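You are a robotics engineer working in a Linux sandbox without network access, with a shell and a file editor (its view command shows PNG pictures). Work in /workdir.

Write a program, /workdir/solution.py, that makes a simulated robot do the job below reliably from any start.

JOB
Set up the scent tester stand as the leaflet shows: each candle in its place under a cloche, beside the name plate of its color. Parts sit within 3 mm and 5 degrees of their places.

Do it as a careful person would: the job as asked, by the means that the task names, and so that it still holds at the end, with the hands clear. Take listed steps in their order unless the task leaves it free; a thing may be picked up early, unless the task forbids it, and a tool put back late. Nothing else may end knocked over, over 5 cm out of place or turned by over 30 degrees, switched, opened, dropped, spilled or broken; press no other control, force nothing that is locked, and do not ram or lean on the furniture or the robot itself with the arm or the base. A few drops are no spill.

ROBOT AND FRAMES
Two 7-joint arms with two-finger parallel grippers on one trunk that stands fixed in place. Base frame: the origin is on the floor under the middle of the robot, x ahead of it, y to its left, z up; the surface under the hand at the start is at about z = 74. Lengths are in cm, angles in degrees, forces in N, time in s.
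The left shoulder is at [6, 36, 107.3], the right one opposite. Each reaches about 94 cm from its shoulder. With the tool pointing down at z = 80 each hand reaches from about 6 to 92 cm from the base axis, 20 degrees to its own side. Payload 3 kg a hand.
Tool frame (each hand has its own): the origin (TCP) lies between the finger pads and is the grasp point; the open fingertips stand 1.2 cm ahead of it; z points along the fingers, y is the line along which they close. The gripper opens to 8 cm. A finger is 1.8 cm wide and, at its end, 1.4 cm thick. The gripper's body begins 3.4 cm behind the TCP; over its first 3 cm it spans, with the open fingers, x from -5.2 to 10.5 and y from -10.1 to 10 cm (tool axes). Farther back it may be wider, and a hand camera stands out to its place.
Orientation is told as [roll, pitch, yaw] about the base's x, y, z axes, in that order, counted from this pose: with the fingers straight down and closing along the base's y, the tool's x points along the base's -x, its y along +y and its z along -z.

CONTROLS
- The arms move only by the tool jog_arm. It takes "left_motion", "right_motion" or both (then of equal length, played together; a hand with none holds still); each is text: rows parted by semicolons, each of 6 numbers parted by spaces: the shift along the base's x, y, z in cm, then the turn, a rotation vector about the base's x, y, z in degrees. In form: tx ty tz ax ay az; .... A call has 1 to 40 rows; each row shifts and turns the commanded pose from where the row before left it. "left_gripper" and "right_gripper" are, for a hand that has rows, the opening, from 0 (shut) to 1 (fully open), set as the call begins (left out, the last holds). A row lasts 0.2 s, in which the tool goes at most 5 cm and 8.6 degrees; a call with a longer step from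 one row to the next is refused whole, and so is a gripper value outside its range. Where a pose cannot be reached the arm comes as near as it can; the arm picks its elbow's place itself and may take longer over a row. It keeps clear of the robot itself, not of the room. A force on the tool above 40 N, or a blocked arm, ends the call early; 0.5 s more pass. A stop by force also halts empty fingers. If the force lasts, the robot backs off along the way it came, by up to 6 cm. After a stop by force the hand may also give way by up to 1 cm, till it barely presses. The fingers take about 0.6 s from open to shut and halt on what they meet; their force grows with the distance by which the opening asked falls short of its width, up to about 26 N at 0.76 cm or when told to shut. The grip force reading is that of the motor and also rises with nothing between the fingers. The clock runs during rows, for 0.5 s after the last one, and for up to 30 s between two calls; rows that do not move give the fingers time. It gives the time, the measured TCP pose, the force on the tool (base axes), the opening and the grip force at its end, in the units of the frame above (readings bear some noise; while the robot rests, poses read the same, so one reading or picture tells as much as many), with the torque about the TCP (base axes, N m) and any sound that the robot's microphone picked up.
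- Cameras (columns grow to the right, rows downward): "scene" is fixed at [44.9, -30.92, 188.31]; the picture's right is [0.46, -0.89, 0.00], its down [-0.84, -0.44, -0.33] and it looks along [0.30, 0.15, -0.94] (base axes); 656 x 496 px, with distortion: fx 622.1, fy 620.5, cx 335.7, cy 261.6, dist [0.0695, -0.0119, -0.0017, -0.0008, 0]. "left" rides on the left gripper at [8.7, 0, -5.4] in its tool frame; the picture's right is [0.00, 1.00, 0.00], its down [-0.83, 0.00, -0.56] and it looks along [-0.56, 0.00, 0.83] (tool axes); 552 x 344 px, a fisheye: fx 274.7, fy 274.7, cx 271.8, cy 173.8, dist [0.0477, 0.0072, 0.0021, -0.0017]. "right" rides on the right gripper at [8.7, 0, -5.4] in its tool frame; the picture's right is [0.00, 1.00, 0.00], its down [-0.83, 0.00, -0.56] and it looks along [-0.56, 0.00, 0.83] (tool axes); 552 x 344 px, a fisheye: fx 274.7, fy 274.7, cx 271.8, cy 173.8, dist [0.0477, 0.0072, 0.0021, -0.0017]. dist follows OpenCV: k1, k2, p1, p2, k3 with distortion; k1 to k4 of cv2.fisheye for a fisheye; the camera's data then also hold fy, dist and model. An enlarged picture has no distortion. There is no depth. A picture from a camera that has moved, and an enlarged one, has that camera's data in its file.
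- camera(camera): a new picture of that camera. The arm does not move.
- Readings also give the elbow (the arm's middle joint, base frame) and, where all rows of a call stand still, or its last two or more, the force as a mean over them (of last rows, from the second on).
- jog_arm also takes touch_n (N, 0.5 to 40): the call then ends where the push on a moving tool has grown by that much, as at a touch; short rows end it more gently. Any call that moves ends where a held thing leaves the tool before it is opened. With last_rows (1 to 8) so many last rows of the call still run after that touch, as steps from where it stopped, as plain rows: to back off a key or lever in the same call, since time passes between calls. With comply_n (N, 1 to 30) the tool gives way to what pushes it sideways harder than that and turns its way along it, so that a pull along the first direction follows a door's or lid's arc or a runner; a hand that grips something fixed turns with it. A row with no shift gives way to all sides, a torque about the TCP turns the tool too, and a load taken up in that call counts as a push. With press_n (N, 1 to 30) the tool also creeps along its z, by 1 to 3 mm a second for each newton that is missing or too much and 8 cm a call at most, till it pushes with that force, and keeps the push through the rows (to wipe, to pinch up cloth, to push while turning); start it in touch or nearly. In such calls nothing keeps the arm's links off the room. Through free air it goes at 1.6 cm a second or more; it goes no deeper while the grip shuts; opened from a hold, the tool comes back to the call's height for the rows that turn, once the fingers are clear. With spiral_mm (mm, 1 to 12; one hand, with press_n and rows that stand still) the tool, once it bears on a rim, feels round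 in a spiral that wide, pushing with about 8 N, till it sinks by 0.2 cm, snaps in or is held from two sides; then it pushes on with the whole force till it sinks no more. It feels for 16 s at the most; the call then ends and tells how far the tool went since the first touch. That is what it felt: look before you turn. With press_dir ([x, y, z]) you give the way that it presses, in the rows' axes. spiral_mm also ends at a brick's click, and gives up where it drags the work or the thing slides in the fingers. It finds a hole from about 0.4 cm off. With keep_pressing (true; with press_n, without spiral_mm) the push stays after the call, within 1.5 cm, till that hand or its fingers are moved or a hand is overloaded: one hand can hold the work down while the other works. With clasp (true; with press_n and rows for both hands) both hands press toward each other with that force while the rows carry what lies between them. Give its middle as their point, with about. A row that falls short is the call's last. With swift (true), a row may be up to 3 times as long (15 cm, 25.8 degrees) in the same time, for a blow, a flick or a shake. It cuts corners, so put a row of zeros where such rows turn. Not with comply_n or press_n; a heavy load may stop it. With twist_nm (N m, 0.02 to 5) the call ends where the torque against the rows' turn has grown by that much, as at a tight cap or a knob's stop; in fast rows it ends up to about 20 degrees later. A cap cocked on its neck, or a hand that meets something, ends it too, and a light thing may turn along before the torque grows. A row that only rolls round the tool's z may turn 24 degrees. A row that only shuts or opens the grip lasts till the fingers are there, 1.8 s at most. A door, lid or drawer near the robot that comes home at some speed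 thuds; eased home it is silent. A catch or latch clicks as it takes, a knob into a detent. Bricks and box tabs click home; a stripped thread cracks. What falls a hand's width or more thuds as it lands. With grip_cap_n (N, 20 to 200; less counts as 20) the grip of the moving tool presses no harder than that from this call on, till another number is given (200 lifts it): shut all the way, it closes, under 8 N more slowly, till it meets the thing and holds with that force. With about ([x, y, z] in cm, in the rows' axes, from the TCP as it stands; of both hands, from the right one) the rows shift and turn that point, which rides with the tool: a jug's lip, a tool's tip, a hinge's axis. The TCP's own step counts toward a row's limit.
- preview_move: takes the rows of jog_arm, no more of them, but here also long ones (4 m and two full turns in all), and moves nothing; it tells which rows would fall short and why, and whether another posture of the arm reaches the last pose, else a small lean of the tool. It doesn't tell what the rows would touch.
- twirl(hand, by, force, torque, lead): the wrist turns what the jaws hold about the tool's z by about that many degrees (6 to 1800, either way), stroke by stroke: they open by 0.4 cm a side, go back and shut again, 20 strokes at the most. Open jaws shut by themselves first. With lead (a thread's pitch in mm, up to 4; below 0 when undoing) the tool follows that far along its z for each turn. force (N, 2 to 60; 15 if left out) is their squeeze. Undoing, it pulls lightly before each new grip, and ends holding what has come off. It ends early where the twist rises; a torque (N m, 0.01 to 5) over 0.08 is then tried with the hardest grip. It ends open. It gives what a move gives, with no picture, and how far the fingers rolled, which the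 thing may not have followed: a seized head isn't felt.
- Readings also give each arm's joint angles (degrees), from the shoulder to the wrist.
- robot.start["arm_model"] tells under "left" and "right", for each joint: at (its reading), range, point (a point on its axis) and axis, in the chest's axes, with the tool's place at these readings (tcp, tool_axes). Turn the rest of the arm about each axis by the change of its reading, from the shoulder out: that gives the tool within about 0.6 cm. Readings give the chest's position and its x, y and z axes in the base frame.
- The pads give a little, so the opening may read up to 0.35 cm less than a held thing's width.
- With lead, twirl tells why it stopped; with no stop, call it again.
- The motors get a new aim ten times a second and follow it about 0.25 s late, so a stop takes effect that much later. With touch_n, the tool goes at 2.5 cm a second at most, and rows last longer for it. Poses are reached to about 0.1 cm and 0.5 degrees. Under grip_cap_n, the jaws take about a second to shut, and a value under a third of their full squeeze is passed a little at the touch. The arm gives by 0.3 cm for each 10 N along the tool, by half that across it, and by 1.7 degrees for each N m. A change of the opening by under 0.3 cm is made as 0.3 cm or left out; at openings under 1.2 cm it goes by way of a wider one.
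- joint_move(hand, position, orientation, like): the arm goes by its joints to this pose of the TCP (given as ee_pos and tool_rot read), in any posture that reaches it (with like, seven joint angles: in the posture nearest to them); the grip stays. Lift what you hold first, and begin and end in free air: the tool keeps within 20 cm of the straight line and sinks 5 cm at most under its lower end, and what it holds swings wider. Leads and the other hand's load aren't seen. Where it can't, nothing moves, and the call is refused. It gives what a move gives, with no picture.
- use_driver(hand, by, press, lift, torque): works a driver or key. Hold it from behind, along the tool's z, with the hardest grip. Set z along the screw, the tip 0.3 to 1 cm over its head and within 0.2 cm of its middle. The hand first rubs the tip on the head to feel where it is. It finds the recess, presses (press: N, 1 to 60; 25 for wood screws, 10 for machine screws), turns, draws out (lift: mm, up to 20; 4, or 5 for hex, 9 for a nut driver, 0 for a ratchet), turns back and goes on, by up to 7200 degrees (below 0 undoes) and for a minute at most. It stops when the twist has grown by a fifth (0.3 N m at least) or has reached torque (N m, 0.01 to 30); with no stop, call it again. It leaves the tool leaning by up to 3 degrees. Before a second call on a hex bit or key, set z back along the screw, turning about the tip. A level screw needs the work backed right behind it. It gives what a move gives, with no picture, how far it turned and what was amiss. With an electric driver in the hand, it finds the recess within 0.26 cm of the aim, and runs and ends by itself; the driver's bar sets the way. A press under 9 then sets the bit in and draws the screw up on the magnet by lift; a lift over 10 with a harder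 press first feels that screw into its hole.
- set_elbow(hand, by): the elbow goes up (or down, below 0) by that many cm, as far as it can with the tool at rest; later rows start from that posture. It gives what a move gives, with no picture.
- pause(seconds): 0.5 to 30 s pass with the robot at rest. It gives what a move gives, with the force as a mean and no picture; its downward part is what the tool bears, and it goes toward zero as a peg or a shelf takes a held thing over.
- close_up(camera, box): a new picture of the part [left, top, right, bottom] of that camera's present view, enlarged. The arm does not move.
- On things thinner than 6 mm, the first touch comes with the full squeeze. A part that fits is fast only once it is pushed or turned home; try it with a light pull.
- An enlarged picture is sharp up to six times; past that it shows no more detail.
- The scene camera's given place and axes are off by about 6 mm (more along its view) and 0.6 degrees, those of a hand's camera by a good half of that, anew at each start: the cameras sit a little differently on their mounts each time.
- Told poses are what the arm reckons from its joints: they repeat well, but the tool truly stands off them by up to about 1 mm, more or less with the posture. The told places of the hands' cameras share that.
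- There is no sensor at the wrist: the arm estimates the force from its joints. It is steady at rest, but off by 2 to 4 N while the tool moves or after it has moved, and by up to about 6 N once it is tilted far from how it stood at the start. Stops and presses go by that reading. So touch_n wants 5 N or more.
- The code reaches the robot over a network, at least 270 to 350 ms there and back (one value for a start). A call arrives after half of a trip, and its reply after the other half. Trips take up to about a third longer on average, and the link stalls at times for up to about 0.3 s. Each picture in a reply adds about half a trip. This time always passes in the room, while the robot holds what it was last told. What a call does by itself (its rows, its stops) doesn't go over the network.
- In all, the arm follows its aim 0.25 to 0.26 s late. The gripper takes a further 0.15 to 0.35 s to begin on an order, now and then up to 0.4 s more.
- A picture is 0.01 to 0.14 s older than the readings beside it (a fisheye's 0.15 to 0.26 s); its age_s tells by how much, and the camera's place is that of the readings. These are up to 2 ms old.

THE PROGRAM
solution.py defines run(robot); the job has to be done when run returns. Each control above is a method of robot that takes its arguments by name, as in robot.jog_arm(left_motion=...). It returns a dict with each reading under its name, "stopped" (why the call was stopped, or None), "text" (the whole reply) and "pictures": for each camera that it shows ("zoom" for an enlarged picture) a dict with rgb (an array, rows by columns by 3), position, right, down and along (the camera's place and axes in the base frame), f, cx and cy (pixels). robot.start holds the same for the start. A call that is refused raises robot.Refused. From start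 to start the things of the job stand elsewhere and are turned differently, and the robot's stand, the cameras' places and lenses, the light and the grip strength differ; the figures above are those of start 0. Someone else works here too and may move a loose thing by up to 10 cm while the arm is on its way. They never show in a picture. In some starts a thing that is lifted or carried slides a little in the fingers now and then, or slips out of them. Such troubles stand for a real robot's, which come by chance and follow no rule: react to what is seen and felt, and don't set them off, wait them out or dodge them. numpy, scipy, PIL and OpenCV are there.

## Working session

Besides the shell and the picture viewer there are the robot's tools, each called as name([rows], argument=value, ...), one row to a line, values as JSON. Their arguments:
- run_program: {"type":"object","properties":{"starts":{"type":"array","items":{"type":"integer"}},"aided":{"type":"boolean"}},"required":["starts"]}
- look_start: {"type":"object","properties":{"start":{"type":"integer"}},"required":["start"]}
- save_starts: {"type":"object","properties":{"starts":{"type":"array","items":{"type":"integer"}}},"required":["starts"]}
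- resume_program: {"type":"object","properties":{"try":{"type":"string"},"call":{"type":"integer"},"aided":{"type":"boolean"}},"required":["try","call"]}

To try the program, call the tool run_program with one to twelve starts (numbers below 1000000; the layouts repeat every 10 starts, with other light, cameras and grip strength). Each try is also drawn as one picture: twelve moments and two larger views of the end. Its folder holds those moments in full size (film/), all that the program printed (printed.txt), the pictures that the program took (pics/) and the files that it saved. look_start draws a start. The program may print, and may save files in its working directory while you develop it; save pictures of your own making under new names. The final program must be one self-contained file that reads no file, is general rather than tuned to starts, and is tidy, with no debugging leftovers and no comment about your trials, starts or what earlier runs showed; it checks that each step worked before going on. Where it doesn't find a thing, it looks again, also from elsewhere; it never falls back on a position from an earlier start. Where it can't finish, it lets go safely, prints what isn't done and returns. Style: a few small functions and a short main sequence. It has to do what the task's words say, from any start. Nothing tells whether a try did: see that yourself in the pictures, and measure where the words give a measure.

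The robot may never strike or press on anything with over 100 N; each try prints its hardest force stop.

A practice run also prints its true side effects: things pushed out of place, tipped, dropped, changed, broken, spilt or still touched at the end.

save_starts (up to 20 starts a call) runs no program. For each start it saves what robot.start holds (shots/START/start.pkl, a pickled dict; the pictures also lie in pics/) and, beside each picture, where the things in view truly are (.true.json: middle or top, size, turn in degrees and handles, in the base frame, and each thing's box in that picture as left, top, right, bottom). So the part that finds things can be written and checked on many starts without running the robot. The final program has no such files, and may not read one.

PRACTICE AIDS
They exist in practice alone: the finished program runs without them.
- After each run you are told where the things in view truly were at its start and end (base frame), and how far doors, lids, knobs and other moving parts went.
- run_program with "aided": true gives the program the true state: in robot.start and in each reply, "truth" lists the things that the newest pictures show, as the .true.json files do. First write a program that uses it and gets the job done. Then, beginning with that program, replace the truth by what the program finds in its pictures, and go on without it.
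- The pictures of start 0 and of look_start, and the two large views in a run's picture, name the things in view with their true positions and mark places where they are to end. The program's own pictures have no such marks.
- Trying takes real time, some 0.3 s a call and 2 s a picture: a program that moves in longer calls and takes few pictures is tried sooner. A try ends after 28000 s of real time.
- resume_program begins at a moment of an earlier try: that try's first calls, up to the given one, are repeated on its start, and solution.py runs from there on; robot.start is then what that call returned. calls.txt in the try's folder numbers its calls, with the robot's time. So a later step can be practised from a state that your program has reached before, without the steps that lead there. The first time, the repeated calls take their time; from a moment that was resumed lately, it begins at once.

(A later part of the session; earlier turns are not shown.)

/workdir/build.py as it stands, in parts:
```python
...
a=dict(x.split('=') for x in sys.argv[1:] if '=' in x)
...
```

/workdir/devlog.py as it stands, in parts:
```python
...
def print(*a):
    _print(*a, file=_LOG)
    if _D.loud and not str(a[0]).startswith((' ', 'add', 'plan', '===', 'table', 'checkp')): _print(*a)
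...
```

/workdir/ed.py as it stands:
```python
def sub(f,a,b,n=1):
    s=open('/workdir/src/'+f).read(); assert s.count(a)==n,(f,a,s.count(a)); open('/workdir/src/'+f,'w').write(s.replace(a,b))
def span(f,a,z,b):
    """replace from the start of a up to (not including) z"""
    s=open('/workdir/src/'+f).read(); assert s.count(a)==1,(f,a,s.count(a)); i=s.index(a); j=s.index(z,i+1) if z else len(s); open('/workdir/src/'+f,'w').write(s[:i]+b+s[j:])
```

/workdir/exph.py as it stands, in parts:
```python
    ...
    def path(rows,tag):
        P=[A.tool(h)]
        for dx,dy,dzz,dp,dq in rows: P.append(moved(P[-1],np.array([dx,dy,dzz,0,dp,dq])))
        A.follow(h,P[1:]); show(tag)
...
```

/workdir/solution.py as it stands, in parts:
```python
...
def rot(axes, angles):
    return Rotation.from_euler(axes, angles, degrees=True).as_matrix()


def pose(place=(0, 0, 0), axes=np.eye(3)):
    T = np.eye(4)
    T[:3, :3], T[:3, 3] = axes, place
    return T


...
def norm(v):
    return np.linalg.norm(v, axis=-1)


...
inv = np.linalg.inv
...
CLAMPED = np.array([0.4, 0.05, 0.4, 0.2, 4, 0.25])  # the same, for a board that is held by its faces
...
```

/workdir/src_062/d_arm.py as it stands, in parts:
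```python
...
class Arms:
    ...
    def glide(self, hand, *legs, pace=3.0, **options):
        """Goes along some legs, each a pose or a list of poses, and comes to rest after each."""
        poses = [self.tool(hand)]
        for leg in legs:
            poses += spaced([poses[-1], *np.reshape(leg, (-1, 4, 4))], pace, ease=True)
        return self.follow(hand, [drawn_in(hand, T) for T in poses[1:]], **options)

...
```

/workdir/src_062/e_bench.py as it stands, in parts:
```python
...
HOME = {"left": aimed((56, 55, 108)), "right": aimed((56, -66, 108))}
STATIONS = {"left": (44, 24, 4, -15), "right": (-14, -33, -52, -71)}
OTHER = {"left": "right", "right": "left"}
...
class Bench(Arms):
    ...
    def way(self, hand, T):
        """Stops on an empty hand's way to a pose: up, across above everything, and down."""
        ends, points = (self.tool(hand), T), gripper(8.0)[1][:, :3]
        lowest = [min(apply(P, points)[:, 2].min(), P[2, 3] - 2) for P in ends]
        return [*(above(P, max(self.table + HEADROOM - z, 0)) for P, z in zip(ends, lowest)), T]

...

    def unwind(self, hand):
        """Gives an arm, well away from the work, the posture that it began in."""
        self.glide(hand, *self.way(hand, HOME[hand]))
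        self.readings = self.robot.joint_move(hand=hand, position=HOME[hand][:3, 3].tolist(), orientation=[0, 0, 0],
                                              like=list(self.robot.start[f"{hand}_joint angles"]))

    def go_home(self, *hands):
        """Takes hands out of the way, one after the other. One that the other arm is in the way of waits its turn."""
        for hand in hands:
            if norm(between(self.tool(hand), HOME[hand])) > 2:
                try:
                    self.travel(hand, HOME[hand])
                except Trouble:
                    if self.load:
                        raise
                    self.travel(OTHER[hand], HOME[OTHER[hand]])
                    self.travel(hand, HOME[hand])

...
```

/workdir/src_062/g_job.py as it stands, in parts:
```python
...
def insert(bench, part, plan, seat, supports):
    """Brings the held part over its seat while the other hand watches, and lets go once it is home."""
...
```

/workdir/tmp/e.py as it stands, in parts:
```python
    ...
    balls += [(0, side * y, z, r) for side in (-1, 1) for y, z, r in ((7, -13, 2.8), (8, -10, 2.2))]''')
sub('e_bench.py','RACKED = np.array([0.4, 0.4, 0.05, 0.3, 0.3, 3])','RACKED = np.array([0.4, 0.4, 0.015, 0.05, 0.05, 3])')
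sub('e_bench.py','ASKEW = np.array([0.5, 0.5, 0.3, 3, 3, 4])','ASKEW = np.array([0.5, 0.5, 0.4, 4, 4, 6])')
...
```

```bash
cd /workdir && cat > /tmp/e1.py <<'EOF'
import sys; sys.path.insert(0,'/workdir')
from ed import *
span('e_bench.py','    def unwind(self, hand):','    def go_home(','''    def unwind(self, hand):
        """Gives an arm, well away from the work, its usual posture again."""
        self.glide(hand, *self.way(hand, HOME[hand]))
        for like in (POSTURE[hand], list(self.robot.start[f"{hand}_joint angles"])):
            with suppress(self.robot.Refused):
                self.readings = self.robot.joint_move(hand=hand, position=HOME[hand][:3, 3].tolist(),
                                                      orientation=[0, 0, 0], like=like)
                return

''')
sub('e_bench.py','STATIONS = {','POSTURE = {"left": [-21, -3, 0, 120, 0, 62, -21], "right": [-31, 6, 0, 110, 0, 64, -31]}  # the joint angles there\nSTATIONS = {')
EOF
python /tmp/e1.py; awk 'length>120{print FILENAME":"FNR": "length": "$0}' src/*.py; python -m pyflakes --version 2>/dev/null; python lg.py 062 268,295,262,269,263 | grep -E -A4 "^!" | cut -c1-150
```

```text
src/g_job.py:65: 123:     guesses = [(tool @ pose(axes=rot("y", angle)) @ inv(tool) @ header.T, 1, CLAMPED, tool) for angle in range(-28, 15, 6)]
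! the left hand was stopped on its way.
  #163 F tier 75 16 74 0 0 0 dT=[ 0.02 -0.04 -0.15] dyaw=0.0 tilt=0
   P1 ->64 -19 78 l c1.53 (0.0,5.8,-2.0,0.0,0.25,0.4) t0 73 16 75 0 0 0 t1 64 -17 80 0 0 -91
=== step 6 install tier call 187 t=577 cpu=158
   P1 ->71 -19 83 l c3.03 (0.0,5.8,-4.0,0.0,0.25,0.8) t0 80 29 76 0 -18 8 t1 71 -15 85 0 -18 -91
--
! the fingers missed the yellow candle.
  #423 F yellow candle 65 21 74 -0 0 -90 dT=[ 0.11 0.03 -0.19] dyaw=0.0 tilt=0
   P1 ->71 -11 84 l c4.34 (0.0,3.8,-0.25,0.0,0.7,0.0) t0 65 21 76 0 -25 30 t1 71 -11 86 0 -25 -31
=== step 16 inspect ([<<run_path>.Part object at 0x7f5440ed01b0>, <<run_path>.Part object at 0x7f5440ed0940>, <<run_path>.Part object at 0x7f5440ed09f
=== step 17 install cloche call 453 t=1300 cpu=219
--
! the cloche does not sit right.
  #455 F cloche 64 -1 80 -0 -0 31 dT=[0.04 0.06 0.06] dyaw=0.0 tilt=0
   P1 ->64 -1 80 r c1.46 (0.0,1.54,0.0,0.0,4.9,0.0) t0 64 -1 86 0 0 31 t1 64 -1 86 0 0 30
=== step 20 install cloche call 477 t=1292 cpu=197
   P1 ->71 -17 85 r c1.59 (0.0,1.54,0.0,0.0,4.9,0.0) t0 61 -41 80 0 0 -1 t1 71 -17 91 0 0 15
--
! the fingers met something at the tier.
  #138 F tier 84 25 74 -0 -0 3 dT=[0.02 0.08 0. ] dyaw=0.1 tilt=0
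   P1 ->64 -9 79 l c2.45 (0.0,5.8,-2.0,0.0,0.25,0.4) t0 82 25 75 0 0 3 t1 64 -7 80 0 0 -90
=== step 6 install tier call 161 t=493 cpu=153
   P1 ->71 -9 83 l c1.14 (0.0,5.8,0.0,0.0,0.25,0.0) t0 75 41 75 0 0 29 t1 71 -9 85 0 0 -90
--
! the fingers missed the cloche.
  #58 F cloche 59 -21 74 0 0 -90 dT=[-0.04 -0.08 -0.06] dyaw=0.0 tilt=0
   P1 ->59 -49 74 r c1.46 (0.0,1.54,0.0,0.0,4.9,0.0) t0 59 -21 80 0 0 15 t1 59 -49 80 0 0 -15
=== step 2 put_aside header call 81 t=283 cpu=144
   P1 ->57 -14 75 r c4.65 (0.0,0.6,12.2,0.0,2.1,0.0) t0 91 -26 78 22 0 -90 t1 57 -27 79 0 0 -90
--
! the fingers missed the purple candle.
  #347 F purple candle 76 20 74 -0 -0 -90 dT=[ 0.1 -0.05 -0.14] dyaw=0.0 tilt=0
   P1 ->64 -7 79 l c3.05 (0.0,3.8,-0.25,0.0,1.2,1.5) t0 75 21 76 0 0 -15 t1 64 -7 82 0 0 -31
=== step 15 install pink candle call 370 t=1073 cpu=226
   P1 ->71 -24 84 r c4.44 (0.0,3.8,-0.25,0.0,0.7,0.0) t0 60 3 76 0 -25 -60 t1 70 -24 86 0 -25 29
```

```bash
cd /workdir && cat > /tmp/e1.py <<'EOF'
import sys; sys.path.insert(0,'/workdir')
from ed import *
sub('g_job.py','''    guesses = [(tool @ pose(axes=rot("y", angle)) @ inv(tool) @ header.T, 1, CLAMPED, tool) for angle in range(-28, 15, 6)]
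''','''    guesses = [(tool @ pose(axes=rot("y", angle)) @ inv(tool) @ header.T, 1, CLAMPED, tool)
               for angle in range(-28, 15, 6)]
''')
EOF
python /tmp/e1.py; python build.py final; cp -r src src_064; grep -nE "#|\"\"\"" solution.py | grep -iE "run |start [0-9]|trial|debug|layout|earlier|test" ; grep -n "print(\|open(" solution.py; python - <<'EOF'
import ast,re
s=open('/workdir/solution.py').read(); t=ast.parse(s)
names=[n.name for n in ast.walk(t) if isinstance(n,(ast.FunctionDef,ast.ClassDef))]+[x.id for n in t.body if isinstance(n,ast.Assign) for tg in n.targets for x in ast.walk(tg) if isinstance(x,ast.Name)]+[a.name for n in t.body if isinstance(n,(ast.Import,ast.ImportFrom)) for a in n.names]
print('unused:',[n for n in names if len(re.findall(r'\b'+re.escape(n)+r'\b',s))<2])
EOF
```

```text
1:"""Sets up the scent tester stand with two arms and their hand cameras. Lengths in cm, angles in degrees."""
495:    """For each yaw and each place in an area, how well the pictures' edges run along a part's outline."""
1428:            print(f"Trying again: {trouble}.")
1635:        print("The stand is set up.")
1638:        print(f"The stand is not finished, as {trouble}." + f" Still to be placed: {', '.join(left)}." * bool(left))
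unused: ['numpy']
```

run_program(starts=[302,303,304,305,306,307,308,309,310,311,312,315])

```text
start 302: the program ran to its end; ended at 1436 s after 530 calls; force stops 0; side effects: none; picture: runs/064_start302/film.png
truly, at the start (base frame, cm): walnut stand base middle [75.5, -9.4, 74.8], turned -85.0 degrees; stepped side middle [75.4, -44.3, 83.5], turned -90.0 degrees; stepped side middle [75.4, -50.7, 83.5], turned -90.0 degrees; tester tier middle [76.5, 25.4, 74.6], turned 3.0 degrees; tester tier middle [75.3, 41.0, 74.6], turned 29.0 degrees; header board middle [90.9, -9.0, 76.9], turned -90.0 degrees; purple tester candle middle [73.4, 15.4, 75.2], turned -103.0 degrees; glass cloche middle [59.0, -25.2, 77.2], turned 2.0 degrees; purple name plate middle [79.3, 10.5, 76.6], turned -90.0 degrees; green tester candle middle [62.7, 14.9, 75.2], turned -103.0 degrees; glass cloche middle [61.7, -37.4, 77.2], turned 156.0 degrees; green name plate middle [84.5, 10.5, 76.6], turned -90.0 degrees; yellow tester candle middle [72.1, 9.4, 75.2], turned 7.0 degrees; glass cloche middle [86.5, -28.8, 77.2], turned -87.0 degrees; yellow name plate middle [79.3, 17.1, 76.6], turned -90.0 degrees; pink tester candle middle [56.5, 7.8, 75.2], turned 91.0 degrees
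truly, at the end (base frame, cm): walnut stand base middle [66.6, -9.4, 74.8], turned -91.0 degrees; stepped side middle [69.0, 2.6, 83.5], turned -91.0 degrees; stepped side middle [68.7, -21.4, 83.5], turned -91.0 degrees; tester tier middle [63.9, -9.4, 79.1], turned -91.0 degrees; tester tier middle [70.6, -9.5, 83.9], turned -91.0 degrees; header board middle [75.3, -9.5, 91.7], turned -91.0 degrees; glass cloche middle [63.8, -17.7, 82.9], turned 36.0 degrees; purple name plate middle [64.0, -6.6, 80.9], turned -91.0 degrees; glass cloche middle [70.5, -17.8, 87.7], turned 171.0 degrees; green name plate middle [63.9, -12.2, 80.9], turned -91.0 degrees; glass cloche middle [64.0, -1.0, 82.9], turned -100.0 degrees; yellow name plate middle [70.6, -6.7, 85.7], turned -91.0 degrees; glass cloche middle [70.7, -1.2, 87.7], turned -88.0 degrees; pink name plate middle [70.5, -12.3, 85.7], turned -90.0 degrees; coffee bean pot middle [58.1, -9.3, 76.1], turned 73.0 degrees
The stand is set up.

start 303: the program ran to its end; ended at 1567 s after 560 calls; force stops 0; side effects: none; picture: runs/064_start303/film.png
truly, at the start (base frame, cm): walnut stand base middle [72.8, -15.4, 74.8], turned -90.0 degrees; stepped side middle [75.4, -49.3, 83.5], turned -90.0 degrees; stepped side middle [75.4, -55.7, 83.5], turned -90.0 degrees; tester tier middle [77.4, 21.7, 74.6], turned 1.0 degrees; tester tier middle [78.0, 37.5, 74.6], turned 9.0 degrees; header board middle [90.9, -14.0, 76.9], turned -90.0 degrees; purple tester candle middle [74.3, 11.9, 75.2], turned -135.0 degrees; glass cloche middle [66.1, -34.2, 77.2], turned 90.0 degrees; purple name plate middle [79.3, 5.5, 76.6], turned -90.0 degrees; green tester candle middle [60.8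, 9.1, 75.2], turned -2.0 degrees; glass cloche middle [61.5, -44.9, 77.2], turned 96.0 degrees; green name plate middle [84.5, 5.5, 76.6], turned -90.0 degrees; yellow tester candle middle [71.2, 2.6, 75.2], turned -112.0 degrees; glass cloche middle [83.1, -35.6, 77.2], turned -99.0 degrees; yellow name plate middle [79.3, 12.1, 76.6], turned -90.0 degrees; pink tester candle middle [60.4, 2.3, 75.2], turned 175.0 degrees
truly, at the end (base frame, cm): walnut stand base middle [66.8, -15.3, 74.8], turned -90.0 degrees; stepped side middle [68.9, -3.3, 83.5], turned -89.0 degrees; stepped side middle [69.1, -27.3, 83.5], turned -89.0 degrees; tester tier middle [64.0, -15.3, 79.1], turned -89.0 degrees; tester tier middle [70.7, -15.2, 83.9], turned -89.0 degrees; header board middle [75.5, -15.2, 91.7], turned -89.0 degrees; glass cloche middle [64.1, -23.6, 82.9], turned 88.0 degrees; purple name plate middle [63.9, -12.6, 80.9], turned -90.0 degrees; glass cloche middle [70.6, -6.9, 87.7], turned 121.0 degrees; green name plate middle [64.0, -18.1, 80.9], turned -89.0 degrees; glass cloche middle [70.7, -23.5, 87.7], turned -90.0 degrees; yellow name plate middle [70.6, -12.4, 85.7], turned -90.0 degrees; glass cloche middle [63.8, -7.0, 82.9], turned -144.0 degrees; pink name plate middle [70.7, -18.1, 85.7], turned -89.0 degrees; coffee bean pot middle [58.2, -15.3, 76.1], turned -47.0 degrees
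Trying again: the fingers missed the green candle.
The stand is set up.

start 304: the program ran to its end; ended at 1365 s after 517 calls; force stops 0; side effects: none; picture: runs/064_start304/film.png
truly, at the start (base frame, cm): walnut stand base middle [74.7, -14.0, 74.8], turned -90.0 degrees; stepped side middle [75.4, -49.3, 83.5], turned -90.0 degrees; stepped side middle [75.4, -55.7, 83.5], turned -90.0 degrees; tester tier middle [76.3, 22.3, 74.6], turned 4.0 degrees; tester tier middle [70.9, 32.8, 74.6], turned -3.0 degrees; header board middle [90.9, -14.0, 76.9], turned -90.0 degrees; purple tester candle middle [71.9, 13.0, 75.2], turned -96.0 degrees; glass cloche middle [64.1, -35.6, 77.2], turned -95.0 degrees; purple name plate middle [79.3, 5.5, 76.6], turned -90.0 degrees; green tester candle middle [62.5, 12.2, 75.2], turned -55.0 degrees; glass cloche middle [62.5, -43.3, 77.2], turned -19.0 degrees; green name plate middle [84.5, 5.5, 76.6], turned -90.0 degrees; yellow tester candle middle [69.4, 4.5, 75.2], turned -74.0 degrees; glass cloche middle [74.3, -33.3, 77.2], turned -88.0 degrees; yellow name plate middle [79.3, 12.1, 76.6], turned -90.0 degrees; pink tester candle middle [60.9, 4.5, 75.2], turned -161.0 degrees
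truly, at the end (base frame, cm): walnut stand base middle [66.9, -14.0, 74.8], turned -90.0 degrees; stepped side middle [69.1, -2.0, 83.5], turned -90.0 degrees; stepped side middle [69.2, -26.0, 83.5], turned -90.0 degrees; tester tier middle [64.2, -14.1, 79.1], turned -90.0 degrees; tester tier middle [70.8, -14.1, 83.9], turned -90.0 degrees; header board middle [75.6, -14.0, 91.7], turned -90.0 degrees; glass cloche middle [64.1, -5.7, 82.9], turned -66.0 degrees; purple name plate middle [64.2, -11.3, 80.9], turned -90.0 degrees; glass cloche middle [70.9, -5.8, 87.7], turned 5.0 degrees; green name plate middle [64.2, -16.9, 80.9], turned -90.0 degrees; glass cloche middle [64.2, -22.3, 82.9], turned -151.0 degrees; yellow name plate middle [70.8, -11.2, 85.7], turned -90.0 degrees; glass cloche middle [70.9, -22.4, 87.7], turned -120.0 degrees; pink name plate middle [70.9, -16.9, 85.7], turned -89.0 degrees; coffee bean pot middle [58.3, -14.1, 76.1], turned 81.0 degrees
The stand is set up.

start 305: the program ran to its end; ended at 1658 s after 586 calls; force stops 0; side effects: none; picture: runs/064_start305/film.png
truly, at the start (base frame, cm): walnut stand base middle [74.7, -9.0, 74.8], turned -90.0 degrees; stepped side middle [75.4, -44.3, 83.5], turned -90.0 degrees; stepped side middle [75.4, -50.7, 83.5], turned -90.0 degrees; tester tier middle [76.9, 25.7, 74.6], turned 4.0 degrees; tester tier middle [73.1, 40.1, 74.6], turned -171.0 degrees; header board middle [90.9, -9.0, 76.9], turned -90.0 degrees; purple tester candle middle [72.3, 16.6, 75.2], turned -81.0 degrees; glass cloche middle [64.0, -28.8, 77.2], turned -178.0 degrees; purple name plate middle [79.3, 10.5, 76.6], turned -90.0 degrees; green tester candle middle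 [61.5, 17.3, 75.2], turned -78.0 degrees; glass cloche middle [61.0, -41.0, 77.2], turned 120.0 degrees; green name plate middle [84.5, 10.5, 76.6], turned -90.0 degrees; yellow tester candle middle [70.9, 8.6, 75.2], turned -88.0 degrees; glass cloche middle [73.1, -27.9, 77.2], turned 40.0 degrees; yellow name plate middle [79.3, 17.1, 76.6], turned -90.0 degrees; pink tester candle middle [62.9, 10.2, 75.2], turned -36.0 degrees
truly, at the end (base frame, cm): walnut stand base middle [66.6, -8.8, 74.8], turned -90.0 degrees; stepped side middle [69.0, 3.2, 83.5], turned -90.0 degrees; stepped side middle [68.8, -20.8, 83.5], turned -90.0 degrees; tester tier middle [63.9, -8.8, 79.1], turned -91.0 degrees; tester tier middle [70.6, -8.9, 83.9], turned 90.0 degrees; header board middle [75.3, -8.8, 91.7], turned -91.0 degrees; glass cloche middle [63.8, -17.2, 82.9], turned -175.0 degrees; purple name plate middle [63.9, -6.0, 80.9], turned -91.0 degrees; glass cloche middle [70.5, -17.3, 87.7], turned 136.0 degrees; green name plate middle [63.9, -11.6, 80.9], turned -91.0 degrees; glass cloche middle [63.9, -0.4, 82.9], turned 1.0 degrees; yellow name plate middle [70.7, -6.1, 85.7], turned -90.0 degrees; glass cloche middle [70.6, -0.6, 87.7], turned -110.0 degrees; pink name plate middle [70.6, -11.7, 85.7], turned -90.0 degrees; coffee bean pot middle [58.1, -8.8, 76.1], turned -59.0 degrees
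Trying again: the green candle is not in the fingers.
Trying again: the cloche does not sit right.
The stand is set up.

start 306: the program ran to its end; ended at 1549 s after 557 calls; force stops 0; side effects: none; picture: runs/064_start306/film.png
truly, at the start (base frame, cm): walnut stand base middle [74.7, -9.0, 74.8], turned -90.0 degrees; stepped side middle [75.4, -44.3, 83.5], turned -90.0 degrees; stepped side middle [75.4, -50.7, 83.5], turned -90.0 degrees; tester tier middle [81.1, 28.5, 74.6], turned -2.0 degrees; tester tier middle [82.2, 44.5, 74.6], turned 153.0 degrees; header board middle [90.9, -9.0, 76.9], turned -90.0 degrees; purple tester candle middle [70.7, 17.4, 75.2], turned 72.0 degrees; glass cloche middle [59.1, -23.8, 77.2], turned -102.0 degrees; purple name plate middle [79.3, 10.5, 76.6], turned -90.0 degrees; green tester candle middle [61.3, 19.2, 75.2], turned -44.0 degrees; glass cloche middle [66.9, -35.4, 77.2], turned -83.0 degrees; green name plate middle [84.5, 10.5, 76.6], turned -90.0 degrees; yellow tester candle middle [65.4, 8.9, 75.2], turned 177.0 degrees; glass cloche middle [78.2, -27.5, 77.2], turned 176.0 degrees; yellow name plate middle [79.3, 17.1, 76.6], turned -90.0 degrees; pink tester candle middle [59.4, 1.1, 75.2], turned 32.0 degrees
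truly, at the end (base frame, cm): walnut stand base middle [66.8, -9.0, 74.8], turned -90.0 degrees; stepped side middle [69.1, 3.0, 83.5], turned -90.0 degrees; stepped side middle [68.9, -21.0, 83.5], turned -90.0 degrees; tester tier middle [64.1, -9.0, 79.1], turned -90.0 degrees; tester tier middle [70.7, -9.1, 83.9], turned 89.0 degrees; header board middle [75.5, -9.1, 91.7], turned -90.0 degrees; glass cloche middle [64.0, -0.7, 82.9], turned -87.0 degrees; purple name plate middle [64.1, -6.3, 80.9], turned -90.0 degrees; glass cloche middle [70.7, -17.3, 87.7], turned -68.0 degrees; green name plate middle [64.0, -11.9, 80.9], turned -91.0 degrees; glass cloche middle [64.0, -17.3, 82.9], turned 44.0 degrees; yellow name plate middle [70.8, -6.3, 85.7], turned -91.0 degrees; glass cloche middle [70.8, -0.7, 87.7], turned -64.0 degrees; pink name plate middle [70.7, -11.9, 85.7], turned -90.0 degrees; coffee bean pot middle [58.2, -8.9, 76.1], turned -135.0 degrees
Trying again: the yellow candle is not in the fingers.
The stand is set up.

start 307: the program ran to its end; ended at 1347 s after 507 calls; force stops 0; side effects: none; picture: runs/064_start307/film.png
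truly, at the start (base frame, cm): walnut stand base middle [74.7, -19.0, 74.8], turned -90.0 degrees; stepped side middle [75.4, -54.3, 83.5], turned -90.0 degrees; stepped side middle [75.4, -60.7, 83.5], turned -90.0 degrees; tester tier middle [74.4, 15.2, 74.6], turned 0.0 degrees; tester tier middle [74.6, 32.4, 74.6], turned -146.0 degrees; header board middle [90.9, -19.0, 76.9], turned -90.0 degrees; purple tester candle middle [64.8, 8.3, 75.2], turned -91.0 degrees; glass cloche middle [60.0, -38.5, 77.2], turned 99.0 degrees; purple name plate middle [79.3, 0.5, 76.6], turned -90.0 degrees; green tester candle middle [59.3, 6.4, 75.2], turned 176.0 degrees; glass cloche middle [59.9, -48.6, 77.2], turned -177.0 degrees; green name plate middle [84.5, 0.5, 76.6], turned -90.0 degrees; yellow tester candle middle [74.5, 3.7, 75.2], turned -107.0 degrees; glass cloche middle [81.7, -38.1, 77.2], turned -95.0 degrees; yellow name plate middle [79.3, 7.1, 76.6], turned -90.0 degrees; pink tester candle middle [62.2, -0.6, 75.2], turned -39.0 degrees
truly, at the end (base frame, cm): walnut stand base middle [66.6, -18.9, 74.8], turned -90.0 degrees; stepped side middle [68.8, -6.9, 83.5], turned -90.0 degrees; stepped side middle [68.9, -30.9, 83.5], turned -90.0 degrees; tester tier middle [63.8, -19.0, 79.1], turned -90.0 degrees; tester tier middle [70.6, -18.9, 83.9], turned 90.0 degrees; header board middle [75.3, -18.8, 91.7], turned -90.0 degrees; glass cloche middle [63.9, -27.3, 82.9], turned 110.0 degrees; purple name plate middle [63.8, -16.2, 80.9], turned -90.0 degrees; glass cloche middle [70.6, -10.6, 87.7], turned -153.0 degrees; green name plate middle [63.8, -21.8, 80.9], turned -90.0 degrees; glass cloche middle [63.8, -10.7, 82.9], turned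 -69.0 degrees; yellow name plate middle [70.6, -16.2, 85.7], turned -90.0 degrees; glass cloche middle [70.6, -27.2, 87.7], turned 92.0 degrees; pink name plate middle [70.6, -21.8, 85.7], turned -90.0 degrees; coffee bean pot middle [58.1, -18.9, 76.1], turned -80.0 degrees
The stand is set up.

start 308: the program ran to its end; ended at 1478 s after 535 calls; force stops 0; side effects: none; picture: runs/064_start308/film.png
truly, at the start (base frame, cm): walnut stand base middle [70.3, -17.6, 74.8], turned 174.0 degrees; stepped side middle [75.4, -54.3, 83.5], turned -90.0 degrees; stepped side middle [75.4, -60.7, 83.5], turned -90.0 degrees; tester tier middle [74.7, 16.3, 74.6], turned 1.0 degrees; tester tier middle [83.4, 29.9, 74.6], turned -171.0 degrees; header board middle [90.9, -19.0, 76.9], turned -90.0 degrees; purple tester candle middle [73.0, 8.3, 75.2], turned -179.0 degrees; glass cloche middle [62.3, -39.9, 77.2], turned 6.0 degrees; purple name plate middle [79.3, 0.5, 76.6], turned -90.0 degrees; green tester candle middle [65.5, 3.2, 75.2], turned -115.0 degrees; glass cloche middle [61.4, -55.8, 77.2], turned 116.0 degrees; green name plate middle [84.5, 0.5, 76.6], turned -90.0 degrees; yellow tester candle middle [72.3, -0.2, 75.2], turned -95.0 degrees; glass cloche middle [81.5, -37.2, 77.2], turned -87.0 degrees; yellow name plate middle [79.3, 7.1, 76.6], turned -90.0 degrees; pink tester candle middle [59.0, 1.0, 75.2], turned -104.0 degrees
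truly, at the end (base frame, cm): walnut stand base middle [66.8, -19.7, 74.8], turned -92.0 degrees; stepped side middle [69.3, -7.8, 83.5], turned -92.0 degrees; stepped side middle [68.6, -31.8, 83.5], turned -92.0 degrees; tester tier middle [64.0, -19.7, 79.1], turned -92.0 degrees; tester tier middle [70.7, -19.8, 83.9], turned 88.0 degrees; header board middle [75.5, -20.0, 91.7], turned -92.0 degrees; glass cloche middle [63.7, -28.0, 82.9], turned 14.0 degrees; purple name plate middle [64.1, -17.0, 80.9], turned -92.0 degrees; glass cloche middle [71.0, -11.5, 87.7], turned 138.0 degrees; green name plate middle [63.9, -22.6, 80.9], turned -92.0 degrees; glass cloche middle [64.2, -11.4, 82.9], turned -64.0 degrees; yellow name plate middle [70.8, -17.1, 85.7], turned -91.0 degrees; glass cloche middle [70.4, -28.0, 87.7], turned -72.0 degrees; pink name plate middle [70.6, -22.6, 85.7], turned -92.0 degrees; coffee bean pot middle [58.2, -19.5, 76.1], turned 145.0 degrees
The stand is set up.

start 309: the program ran to its end; ended at 1550 s after 570 calls; force stops 0; side effects: none; picture: runs/064_start309/film.png
truly, at the start (base frame, cm): walnut stand base middle [75.6, -14.5, 74.8], turned -88.0 degrees; stepped side middle [75.4, -49.3, 83.5], turned -90.0 degrees; stepped side middle [75.4, -55.7, 83.5], turned -90.0 degrees; tester tier middle [74.4, 20.2, 74.6], turned 0.0 degrees; tester tier middle [73.4, 32.6, 74.6], turned -175.0 degrees; header board middle [90.9, -14.0, 76.9], turned -90.0 degrees; purple tester candle middle [66.8, 12.5, 75.2], turned -75.0 degrees; glass cloche middle [59.5, -30.0, 77.2], turned 178.0 degrees; purple name plate middle [79.3, 5.5, 76.6], turned -90.0 degrees; green tester candle middle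 [60.5, 13.0, 75.2], turned -163.0 degrees; glass cloche middle [61.6, -38.9, 77.2], turned 79.0 degrees; green name plate middle [84.5, 5.5, 76.6], turned -90.0 degrees; yellow tester candle middle [65.0, 6.2, 75.2], turned -101.0 degrees; glass cloche middle [75.1, -34.6, 77.2], turned -75.0 degrees; yellow name plate middle [79.3, 12.1, 76.6], turned -90.0 degrees; pink tester candle middle [71.3, 6.0, 75.2], turned -67.0 degrees
truly, at the end (base frame, cm): walnut stand base middle [66.7, -14.6, 74.8], turned -90.0 degrees; stepped side middle [68.9, -2.6, 83.5], turned -90.0 degrees; stepped side middle [69.0, -26.6, 83.5], turned -90.0 degrees; tester tier middle [64.0, -14.6, 79.1], turned -90.0 degrees; tester tier middle [70.6, -14.5, 83.9], turned 90.0 degrees; header board middle [75.5, -14.5, 91.7], turned -90.0 degrees; glass cloche middle [70.6, -6.2, 87.7], turned -178.0 degrees; purple name plate middle [64.0, -11.7, 80.9], turned -90.0 degrees; glass cloche middle [64.0, -6.3, 82.9], turned 99.0 degrees; green name plate middle [64.0, -17.3, 80.9], turned -90.0 degrees; glass cloche middle [64.1, -22.8, 82.9], turned -138.0 degrees; yellow name plate middle [70.6, -11.7, 85.7], turned -90.0 degrees; glass cloche middle [70.6, -22.8, 87.7], turned -70.0 degrees; pink name plate middle [70.6, -17.4, 85.7], turned -90.0 degrees; coffee bean pot middle [58.2, -14.6, 76.1], turned -31.0 degrees
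The stand is set up.

start 310: the program ran to its end; ended at 1510 s after 563 calls; force stops 0; side effects: none; picture: runs/064_start310/film.png
truly, at the start (base frame, cm): walnut stand base middle [71.8, -13.9, 74.8], turned -93.0 degrees; stepped side middle [75.4, -49.3, 83.5], turned -90.0 degrees; stepped side middle [75.4, -55.7, 83.5], turned -90.0 degrees; tester tier middle [78.2, 20.3, 74.6], turned -4.0 degrees; tester tier middle [82.9, 33.9, 74.6], turned 175.0 degrees; header board middle [90.9, -14.0, 76.9], turned -90.0 degrees; purple tester candle middle [75.0, 8.9, 75.2], turned -95.0 degrees; glass cloche middle [62.0, -33.4, 77.2], turned -96.0 degrees; purple name plate middle [79.3, 5.5, 76.6], turned -90.0 degrees; green tester candle middle [61.3, 12.1, 75.2], turned -40.0 degrees; glass cloche middle [58.4, -42.0, 77.2], turned -83.0 degrees; green name plate middle [84.5, 5.5, 76.6], turned -90.0 degrees; yellow tester candle middle [66.7, 4.9, 75.2], turned 14.0 degrees; glass cloche middle [80.8, -37.5, 77.2], turned -81.0 degrees; yellow name plate middle [79.3, 12.1, 76.6], turned -90.0 degrees; pink tester candle middle [60.7, 4.4, 75.2], turned 89.0 degrees
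truly, at the end (base frame, cm): walnut stand base middle [66.6, -13.9, 74.8], turned -90.0 degrees; stepped side middle [68.9, -2.0, 83.5], turned -90.0 degrees; stepped side middle [68.7, -26.0, 83.5], turned -90.0 degrees; tester tier middle [63.8, -14.0, 79.1], turned -90.0 degrees; tester tier middle [70.6, -14.0, 83.9], turned 90.0 degrees; header board middle [75.3, -14.0, 91.7], turned -90.0 degrees; glass cloche middle [63.8, -5.7, 82.9], turned -102.0 degrees; purple name plate middle [63.9, -11.2, 80.9], turned -91.0 degrees; glass cloche middle [70.6, -5.7, 87.7], turned -75.0 degrees; green name plate middle [63.8, -16.8, 80.9], turned -91.0 degrees; glass cloche middle [70.5, -22.3, 87.7], turned -70.0 degrees; yellow name plate middle [70.5, -11.2, 85.7], turned -91.0 degrees; glass cloche middle [63.9, -22.3, 82.9], turned 55.0 degrees; pink name plate middle [70.6, -16.9, 85.7], turned -90.0 degrees; coffee bean pot middle [58.0, -13.9, 76.1], turned 163.0 degrees
Trying again: the tier is not in the fingers.
Trying again: the cloche does not sit right.
The stand is set up.

start 311: the program ran to its end; ended at 1600 s after 581 calls; force stops 0; side effects: none; picture: runs/064_start311/film.png
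truly, at the start (base frame, cm): walnut stand base middle [75.7, -10.0, 74.8], turned -89.0 degrees; stepped side middle [75.4, -44.3, 83.5], turned -90.0 degrees; stepped side middle [75.4, -50.7, 83.5], turned -90.0 degrees; tester tier middle [72.4, 25.2, 74.6], turned 2.0 degrees; tester tier middle [81.9, 43.3, 74.6], turned 32.0 degrees; header board middle [90.9, -9.0, 76.9], turned -90.0 degrees; purple tester candle middle [74.9, 17.2, 75.2], turned -79.0 degrees; glass cloche middle [59.2, -27.5, 77.2], turned 176.0 degrees; purple name plate middle [79.3, 10.5, 76.6], turned -90.0 degrees; green tester candle middle [69.0, 17.4, 75.2], turned -178.0 degrees; glass cloche middle [62.8, -35.5, 77.2], turned -49.0 degrees; green name plate middle [84.5, 10.5, 76.6], turned -90.0 degrees; yellow tester candle middle [71.1, 8.6, 75.2], turned -44.0 degrees; glass cloche middle [86.0, -30.6, 77.2], turned -108.0 degrees; yellow name plate middle [79.3, 17.1, 76.6], turned -90.0 degrees; pink tester candle middle [60.1, 7.6, 75.2], turned 98.0 degrees
truly, at the end (base frame, cm): walnut stand base middle [66.8, -10.0, 74.8], turned -90.0 degrees; stepped side middle [69.0, 2.0, 83.5], turned -90.0 degrees; stepped side middle [68.9, -22.0, 83.5], turned -90.0 degrees; tester tier middle [63.9, -10.0, 79.1], turned -90.0 degrees; tester tier middle [70.6, -10.0, 83.9], turned -91.0 degrees; header board middle [75.4, -10.1, 91.7], turned -90.0 degrees; glass cloche middle [63.9, -18.3, 82.9], turned 178.0 degrees; purple name plate middle [64.0, -7.2, 80.9], turned -91.0 degrees; glass cloche middle [64.0, -1.7, 82.9], turned -18.0 degrees; green name plate middle [64.0, -12.8, 80.9], turned -90.0 degrees; glass cloche middle [70.5, -18.4, 87.7], turned -138.0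 degrees; yellow name plate middle [70.6, -7.2, 85.7], turned -90.0 degrees; glass cloche middle [70.8, -1.7, 87.7], turned -71.0 degrees; pink name plate middle [70.6, -12.8, 85.7], turned -90.0 degrees; coffee bean pot middle [58.2, -10.0, 76.1], turned 39.0 degrees
Trying again: the fingers missed the cup.
Trying again: the left hand was stopped on its way.
The stand is set up.

start 312: the program ran to its end; ended at 1412 s after 523 calls; force stops 0; side effects: none; picture: runs/064_start312/film.png
truly, at the start (base frame, cm): walnut stand base middle [75.5, -9.4, 74.8], turned -85.0 degrees; stepped side middle [75.4, -44.3, 83.5], turned -90.0 degrees; stepped side middle [75.4, -50.7, 83.5], turned -90.0 degrees; tester tier middle [76.5, 25.4, 74.6], turned 3.0 degrees; tester tier middle [75.3, 40.9, 74.6], turned 29.0 degrees; header board middle [90.9, -9.0, 76.9], turned -90.0 degrees; purple tester candle middle [73.4, 15.4, 75.2], turned -103.0 degrees; glass cloche middle [59.0, -25.2, 77.2], turned 2.0 degrees; purple name plate middle [79.3, 10.5, 76.6], turned -90.0 degrees; green tester candle middle [62.7, 14.9, 75.2], turned -103.0 degrees; glass cloche middle [61.7, -37.4, 77.2], turned 156.0 degrees; green name plate middle [84.5, 10.5, 76.6], turned -90.0 degrees; yellow tester candle middle [72.1, 9.4, 75.2], turned 7.0 degrees; glass cloche middle [86.5, -28.9, 77.2], turned -87.0 degrees; yellow name plate middle [79.3, 17.1, 76.6], turned -90.0 degrees; pink tester candle middle [56.5, 7.8, 75.2], turned 91.0 degrees
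truly, at the end (base frame, cm): walnut stand base middle [66.9, -9.1, 74.8], turned -89.0 degrees; stepped side middle [69.0, 2.9, 83.5], turned -89.0 degrees; stepped side middle [69.4, -21.1, 83.5], turned -89.0 degrees; tester tier middle [64.2, -9.2, 79.1], turned -89.0 degrees; tester tier middle [70.8, -9.0, 83.9], turned -89.0 degrees; header board middle [75.6, -9.0, 91.7], turned -89.0 degrees; glass cloche middle [64.3, -17.3, 82.9], turned -24.0 degrees; purple name plate middle [64.1, -6.4, 80.9], turned -89.0 degrees; glass cloche middle [71.0, -17.3, 87.7], turned 172.0 degrees; green name plate middle [64.3, -11.9, 80.9], turned -90.0 degrees; glass cloche middle [64.0, -0.9, 82.9], turned -95.0 degrees; yellow name plate middle [70.8, -6.2, 85.7], turned -90.0 degrees; glass cloche middle [70.7, -0.8, 87.7], turned -85.0 degrees; pink name plate middle [70.9, -11.8, 85.7], turned -89.0 degrees; coffee bean pot middle [58.4, -9.2, 76.1], turned 89.0 degrees
The stand is set up.

start 315: the program ran to its end; ended at 1889 s after 636 calls; force stops 0; side effects: none; picture: runs/064_start315/film.png
truly, at the start (base frame, cm): walnut stand base middle [74.7, -9.0, 74.8], turned -90.0 degrees; stepped side middle [75.4, -44.3, 83.5], turned -90.0 degrees; stepped side middle [75.4, -50.7, 83.5], turned -90.0 degrees; tester tier middle [76.9, 25.6, 74.6], turned 4.0 degrees; tester tier middle [73.1, 40.1, 74.6], turned -171.0 degrees; header board middle [90.9, -9.0, 76.9], turned -90.0 degrees; purple tester candle middle [72.3, 16.6, 75.2], turned -81.0 degrees; glass cloche middle [64.0, -28.8, 77.2], turned -178.0 degrees; purple name plate middle [79.3, 10.5, 76.6], turned -90.0 degrees; green tester candle middle [61.5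, 17.3, 75.2], turned -78.0 degrees; glass cloche middle [61.0, -41.0, 77.2], turned 119.0 degrees; green name plate middle [84.5, 10.5, 76.6], turned -90.0 degrees; yellow tester candle middle [70.9, 8.6, 75.2], turned -88.0 degrees; glass cloche middle [73.1, -28.0, 77.2], turned 40.0 degrees; yellow name plate middle [79.3, 17.1, 76.6], turned -90.0 degrees; pink tester candle middle [62.9, 10.2, 75.2], turned -36.0 degrees
truly, at the end (base frame, cm): walnut stand base middle [66.7, -9.1, 74.8], turned -90.0 degrees; stepped side middle [68.9, 2.9, 83.5], turned -90.0 degrees; stepped side middle [68.9, -21.1, 83.5], turned -90.0 degrees; tester tier middle [63.9, -9.1, 79.1], turned -90.0 degrees; tester tier middle [70.6, -9.0, 83.9], turned 90.0 degrees; header board middle [75.4, -9.1, 91.7], turned -90.0 degrees; glass cloche middle [64.0, -17.4, 82.9], turned -174.0 degrees; purple name plate middle [63.9, -6.4, 80.9], turned -90.0 degrees; glass cloche middle [70.6, -17.3, 87.7], turned 135.0 degrees; green name plate middle [63.9, -11.9, 80.9], turned -90.0 degrees; glass cloche middle [64.0, -0.8, 82.9], turned -1.0 degrees; yellow name plate middle [70.5, -6.2, 85.7], turned -90.0 degrees; glass cloche middle [70.6, -0.7, 87.7], turned -106.0 degrees; pink name plate middle [70.6, -11.9, 85.7], turned 90.0 degrees; coffee bean pot middle [58.1, -9.1, 76.1], turned -74.0 degrees
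Trying again: the left hand was stopped on its way.
Trying again: the fingers met something at the green plate.
Trying again: the fingers met something at the green plate.
Trying again: the left hand was stopped on its way.
Trying again: the fingers missed the cloche.
The stand is set up.
```

```bash
cd /workdir && cp solution.py tmp/final_064.py && cat > ends064.py <<'EOF'
# base, side, side, tier, tier, header, cloches x4, purple, green, yellow, pink, cup  (x,y) as told by the run's reply
E={
302:[(66.6,-9.4),(69.0,2.6),(68.7,-21.4),(63.9,-9.4),(70.6,-9.5),(75.3,-9.5),(63.8,-17.7),(70.5,-17.8),(64.0,-1.0),(70.7,-1.2),(64.0,-6.6),(63.9,-12.2),(70.6,-6.7),(70.5,-12.3),(58.1,-9.3)],
303:[(66.8,-15.3),(68.9,-3.3),(69.1,-27.3),(64.0,-15.3),(70.7,-15.2),(75.5,-15.2),(64.1,-23.6),(70.6,-6.9),(70.7,-23.5),(63.8,-7.0),(63.9,-12.6),(64.0,-18.1),(70.6,-12.4),(70.7,-18.1),(58.2,-15.3)],
304:[(66.9,-14.0),(69.1,-2.0),(69.2,-26.0),(64.2,-14.1),(70.8,-14.1),(75.6,-14.0),(64.1,-5.7),(70.9,-5.8),(64.2,-22.3),(70.9,-22.4),(64.2,-11.3),(64.2,-16.9),(70.8,-11.2),(70.9,-16.9),(58.3,-14.1)],
305:[(66.6,-8.8),(69.0,3.2),(68.8,-20.8),(63.9,-8.8),(70.6,-8.9),(75.3,-8.8),(63.8,-17.2),(70.5,-17.3),(63.9,-0.4),(70.6,-0.6),(63.9,-6.0),(63.9,-11.6),(70.7,-6.1),(70.6,-11.7),(58.1,-8.8)],
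306:[(66.8,-9.0),(69.1,3.0),(68.9,-21.0),(64.1,-9.0),(70.7,-9.1),(75.5,-9.1),(64.0,-0.7),(70.7,-17.3),(64.0,-17.3),(70.8,-0.7),(64.1,-6.3),(64.0,-11.9),(70.8,-6.3),(70.7,-11.9),(58.2,-8.9)],
307:[(66.6,-18.9),(68.8,-6.9),(68.9,-30.9),(63.8,-19.0),(70.6,-18.9),(75.3,-18.8),(63.9,-27.3),(70.6,-10.6),(63.8,-10.7),(70.6,-27.2),(63.8,-16.2),(63.8,-21.8),(70.6,-16.2),(70.6,-21.8),(58.1,-18.9)],
308:[(66.8,-19.7),(69.3,-7.8),(68.6,-31.8),(64.0,-19.7),(70.7,-19.8),(75.5,-20.0),(63.7,-28.0),(71.0,-11.5),(64.2,-11.4),(70.4,-28.0),(64.1,-17.0),(63.9,-22.6),(70.8,-17.1),(70.6,-22.6),(58.2,-19.5)],
309:[(66.7,-14.6),(68.9,-2.6),(69.0,-26.6),(64.0,-14.6),(70.6,-14.5),(75.5,-14.5),(70.6,-6.2),(64.0,-6.3),(64.1,-22.8),(70.6,-22.8),(64.0,-11.7),(64.0,-17.3),(70.6,-11.7),(70.6,-17.4),(58.2,-14.6)],
310:[(66.6,-13.9),(68.9,-2.0),(68.7,-26.0),(63.8,-14.0),(70.6,-14.0),(75.3,-14.0),(63.8,-5.7),(70.6,-5.7),(70.5,-22.3),(63.9,-22.3),(63.9,-11.2),(63.8,-16.8),(70.5,-11.2),(70.6,-16.9),(58.0,-13.9)],
311:[(66.8,-10.0),(69.0,2.0),(68.9,-22.0),(63.9,-10.0),(70.6,-10.0),(75.4,-10.1),(63.9,-18.3),(64.0,-1.7),(70.5,-18.4),(70.8,-1.7),(64.0,-7.2),(64.0,-12.8),(70.6,-7.2),(70.6,-12.8),(58.2,-10.0)],
312:[(66.9,-9.1),(69.0,2.9),(69.4,-21.1),(64.2,-9.2),(70.8,-9.0),(75.6,-9.0),(64.3,-17.3),(71.0,-17.3),(64.0,-0.9),(70.7,-0.8),(64.1,-6.4),(64.3,-11.9),(70.8,-6.2),(70.9,-11.8),(58.4,-9.2)],
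315:[(66.7,-9.1),(68.9,2.9),(68.9,-21.1),(63.9,-9.1),(70.6,-9.0),(75.4,-9.1),(64.0,-17.4),(70.6,-17.3),(64.0,-0.8),(70.6,-0.7),(63.9,-6.4),(63.9,-11.9),(70.5,-6.2),(70.6,-11.9),(58.1,-9.1)]}
EOF
cat > judge.py <<'EOF'
import sys,numpy as np
exec(open(sys.argv[1]).read())
N='side side tier tier header cloche cloche cloche cloche purple green yellow pink cup'.split()
G={'side':[(2.2,12),(2.2,-12)],'tier':[(-2.8,0),(3.9,0)],'header':[(8.7,0)],'cloche':[(x,y) for x in(-2.8,3.9) for y in(8.3,-8.3)],'purple':[(-2.8,2.8)],'green':[(-2.8,-2.8)],'yellow':[(3.9,2.8)],'pink':[(3.9,-2.8)],'cup':[(-8.6,0)]}
for s,v in E.items():
    v=np.array(v); d=v[1]-v[2]; a=np.arctan2(d[1],d[0])-np.pi/2; p=(v[1:]-v[0])@np.array([[np.cos(a),-np.sin(a)],[np.sin(a),np.cos(a)]])
    e=sorted(((round(float(np.linalg.norm(q-np.array(G[n]),axis=1).min()),2),n) for n,q in zip(N,p)),reverse=True); print(s,e[:3])
EOF
python judge.py ends064.py; ls runs/064_start315/pics | tail -6; cat runs/064_start315/printed.txt
```

```text
302 [(0.17, 'purple'), (0.14, 'green'), (0.12, 'cloche')]
303 [(0.13, 'cloche'), (0.11, 'purple'), (0.1, 'yellow')]
304 [(0.18, 'cloche'), (0.15, 'pink'), (0.14, 'purple')]
305 [(0.19, 'yellow'), (0.18, 'cloche'), (0.14, 'pink')]
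306 [(0.15, 'purple'), (0.13, 'green'), (0.1, 'yellow')]
307 [(0.16, 'yellow'), (0.15, 'pink'), (0.14, 'cloche')]
308 [(0.18, 'purple'), (0.18, 'green'), (0.12, 'cloche')]
309 [(0.2, 'cloche'), (0.16, 'purple'), (0.14, 'green')]
310 [(0.21, 'pink'), (0.21, 'cloche'), (0.15, 'purple')]
311 [(0.19, 'cloche'), (0.12, 'header'), (0.11, 'yellow')]
312 [(0.16, 'green'), (0.16, 'cloche'), (0.11, 'tier')]
315 [(0.14, 'yellow'), (0.1, 'tier'), (0.1, 'purple')]
687_zoom.json
687_zoom.png
693_right.json
693_right.png
694_zoom.json
694_zoom.png
Trying again: the left hand was stopped on its way.
Trying again: the fingers met something at the green plate.
Trying again: the fingers met something at the green plate.
Trying again: the left hand was stopped on its way.
Trying again: the fingers missed the cloche.
The stand is set up.
```

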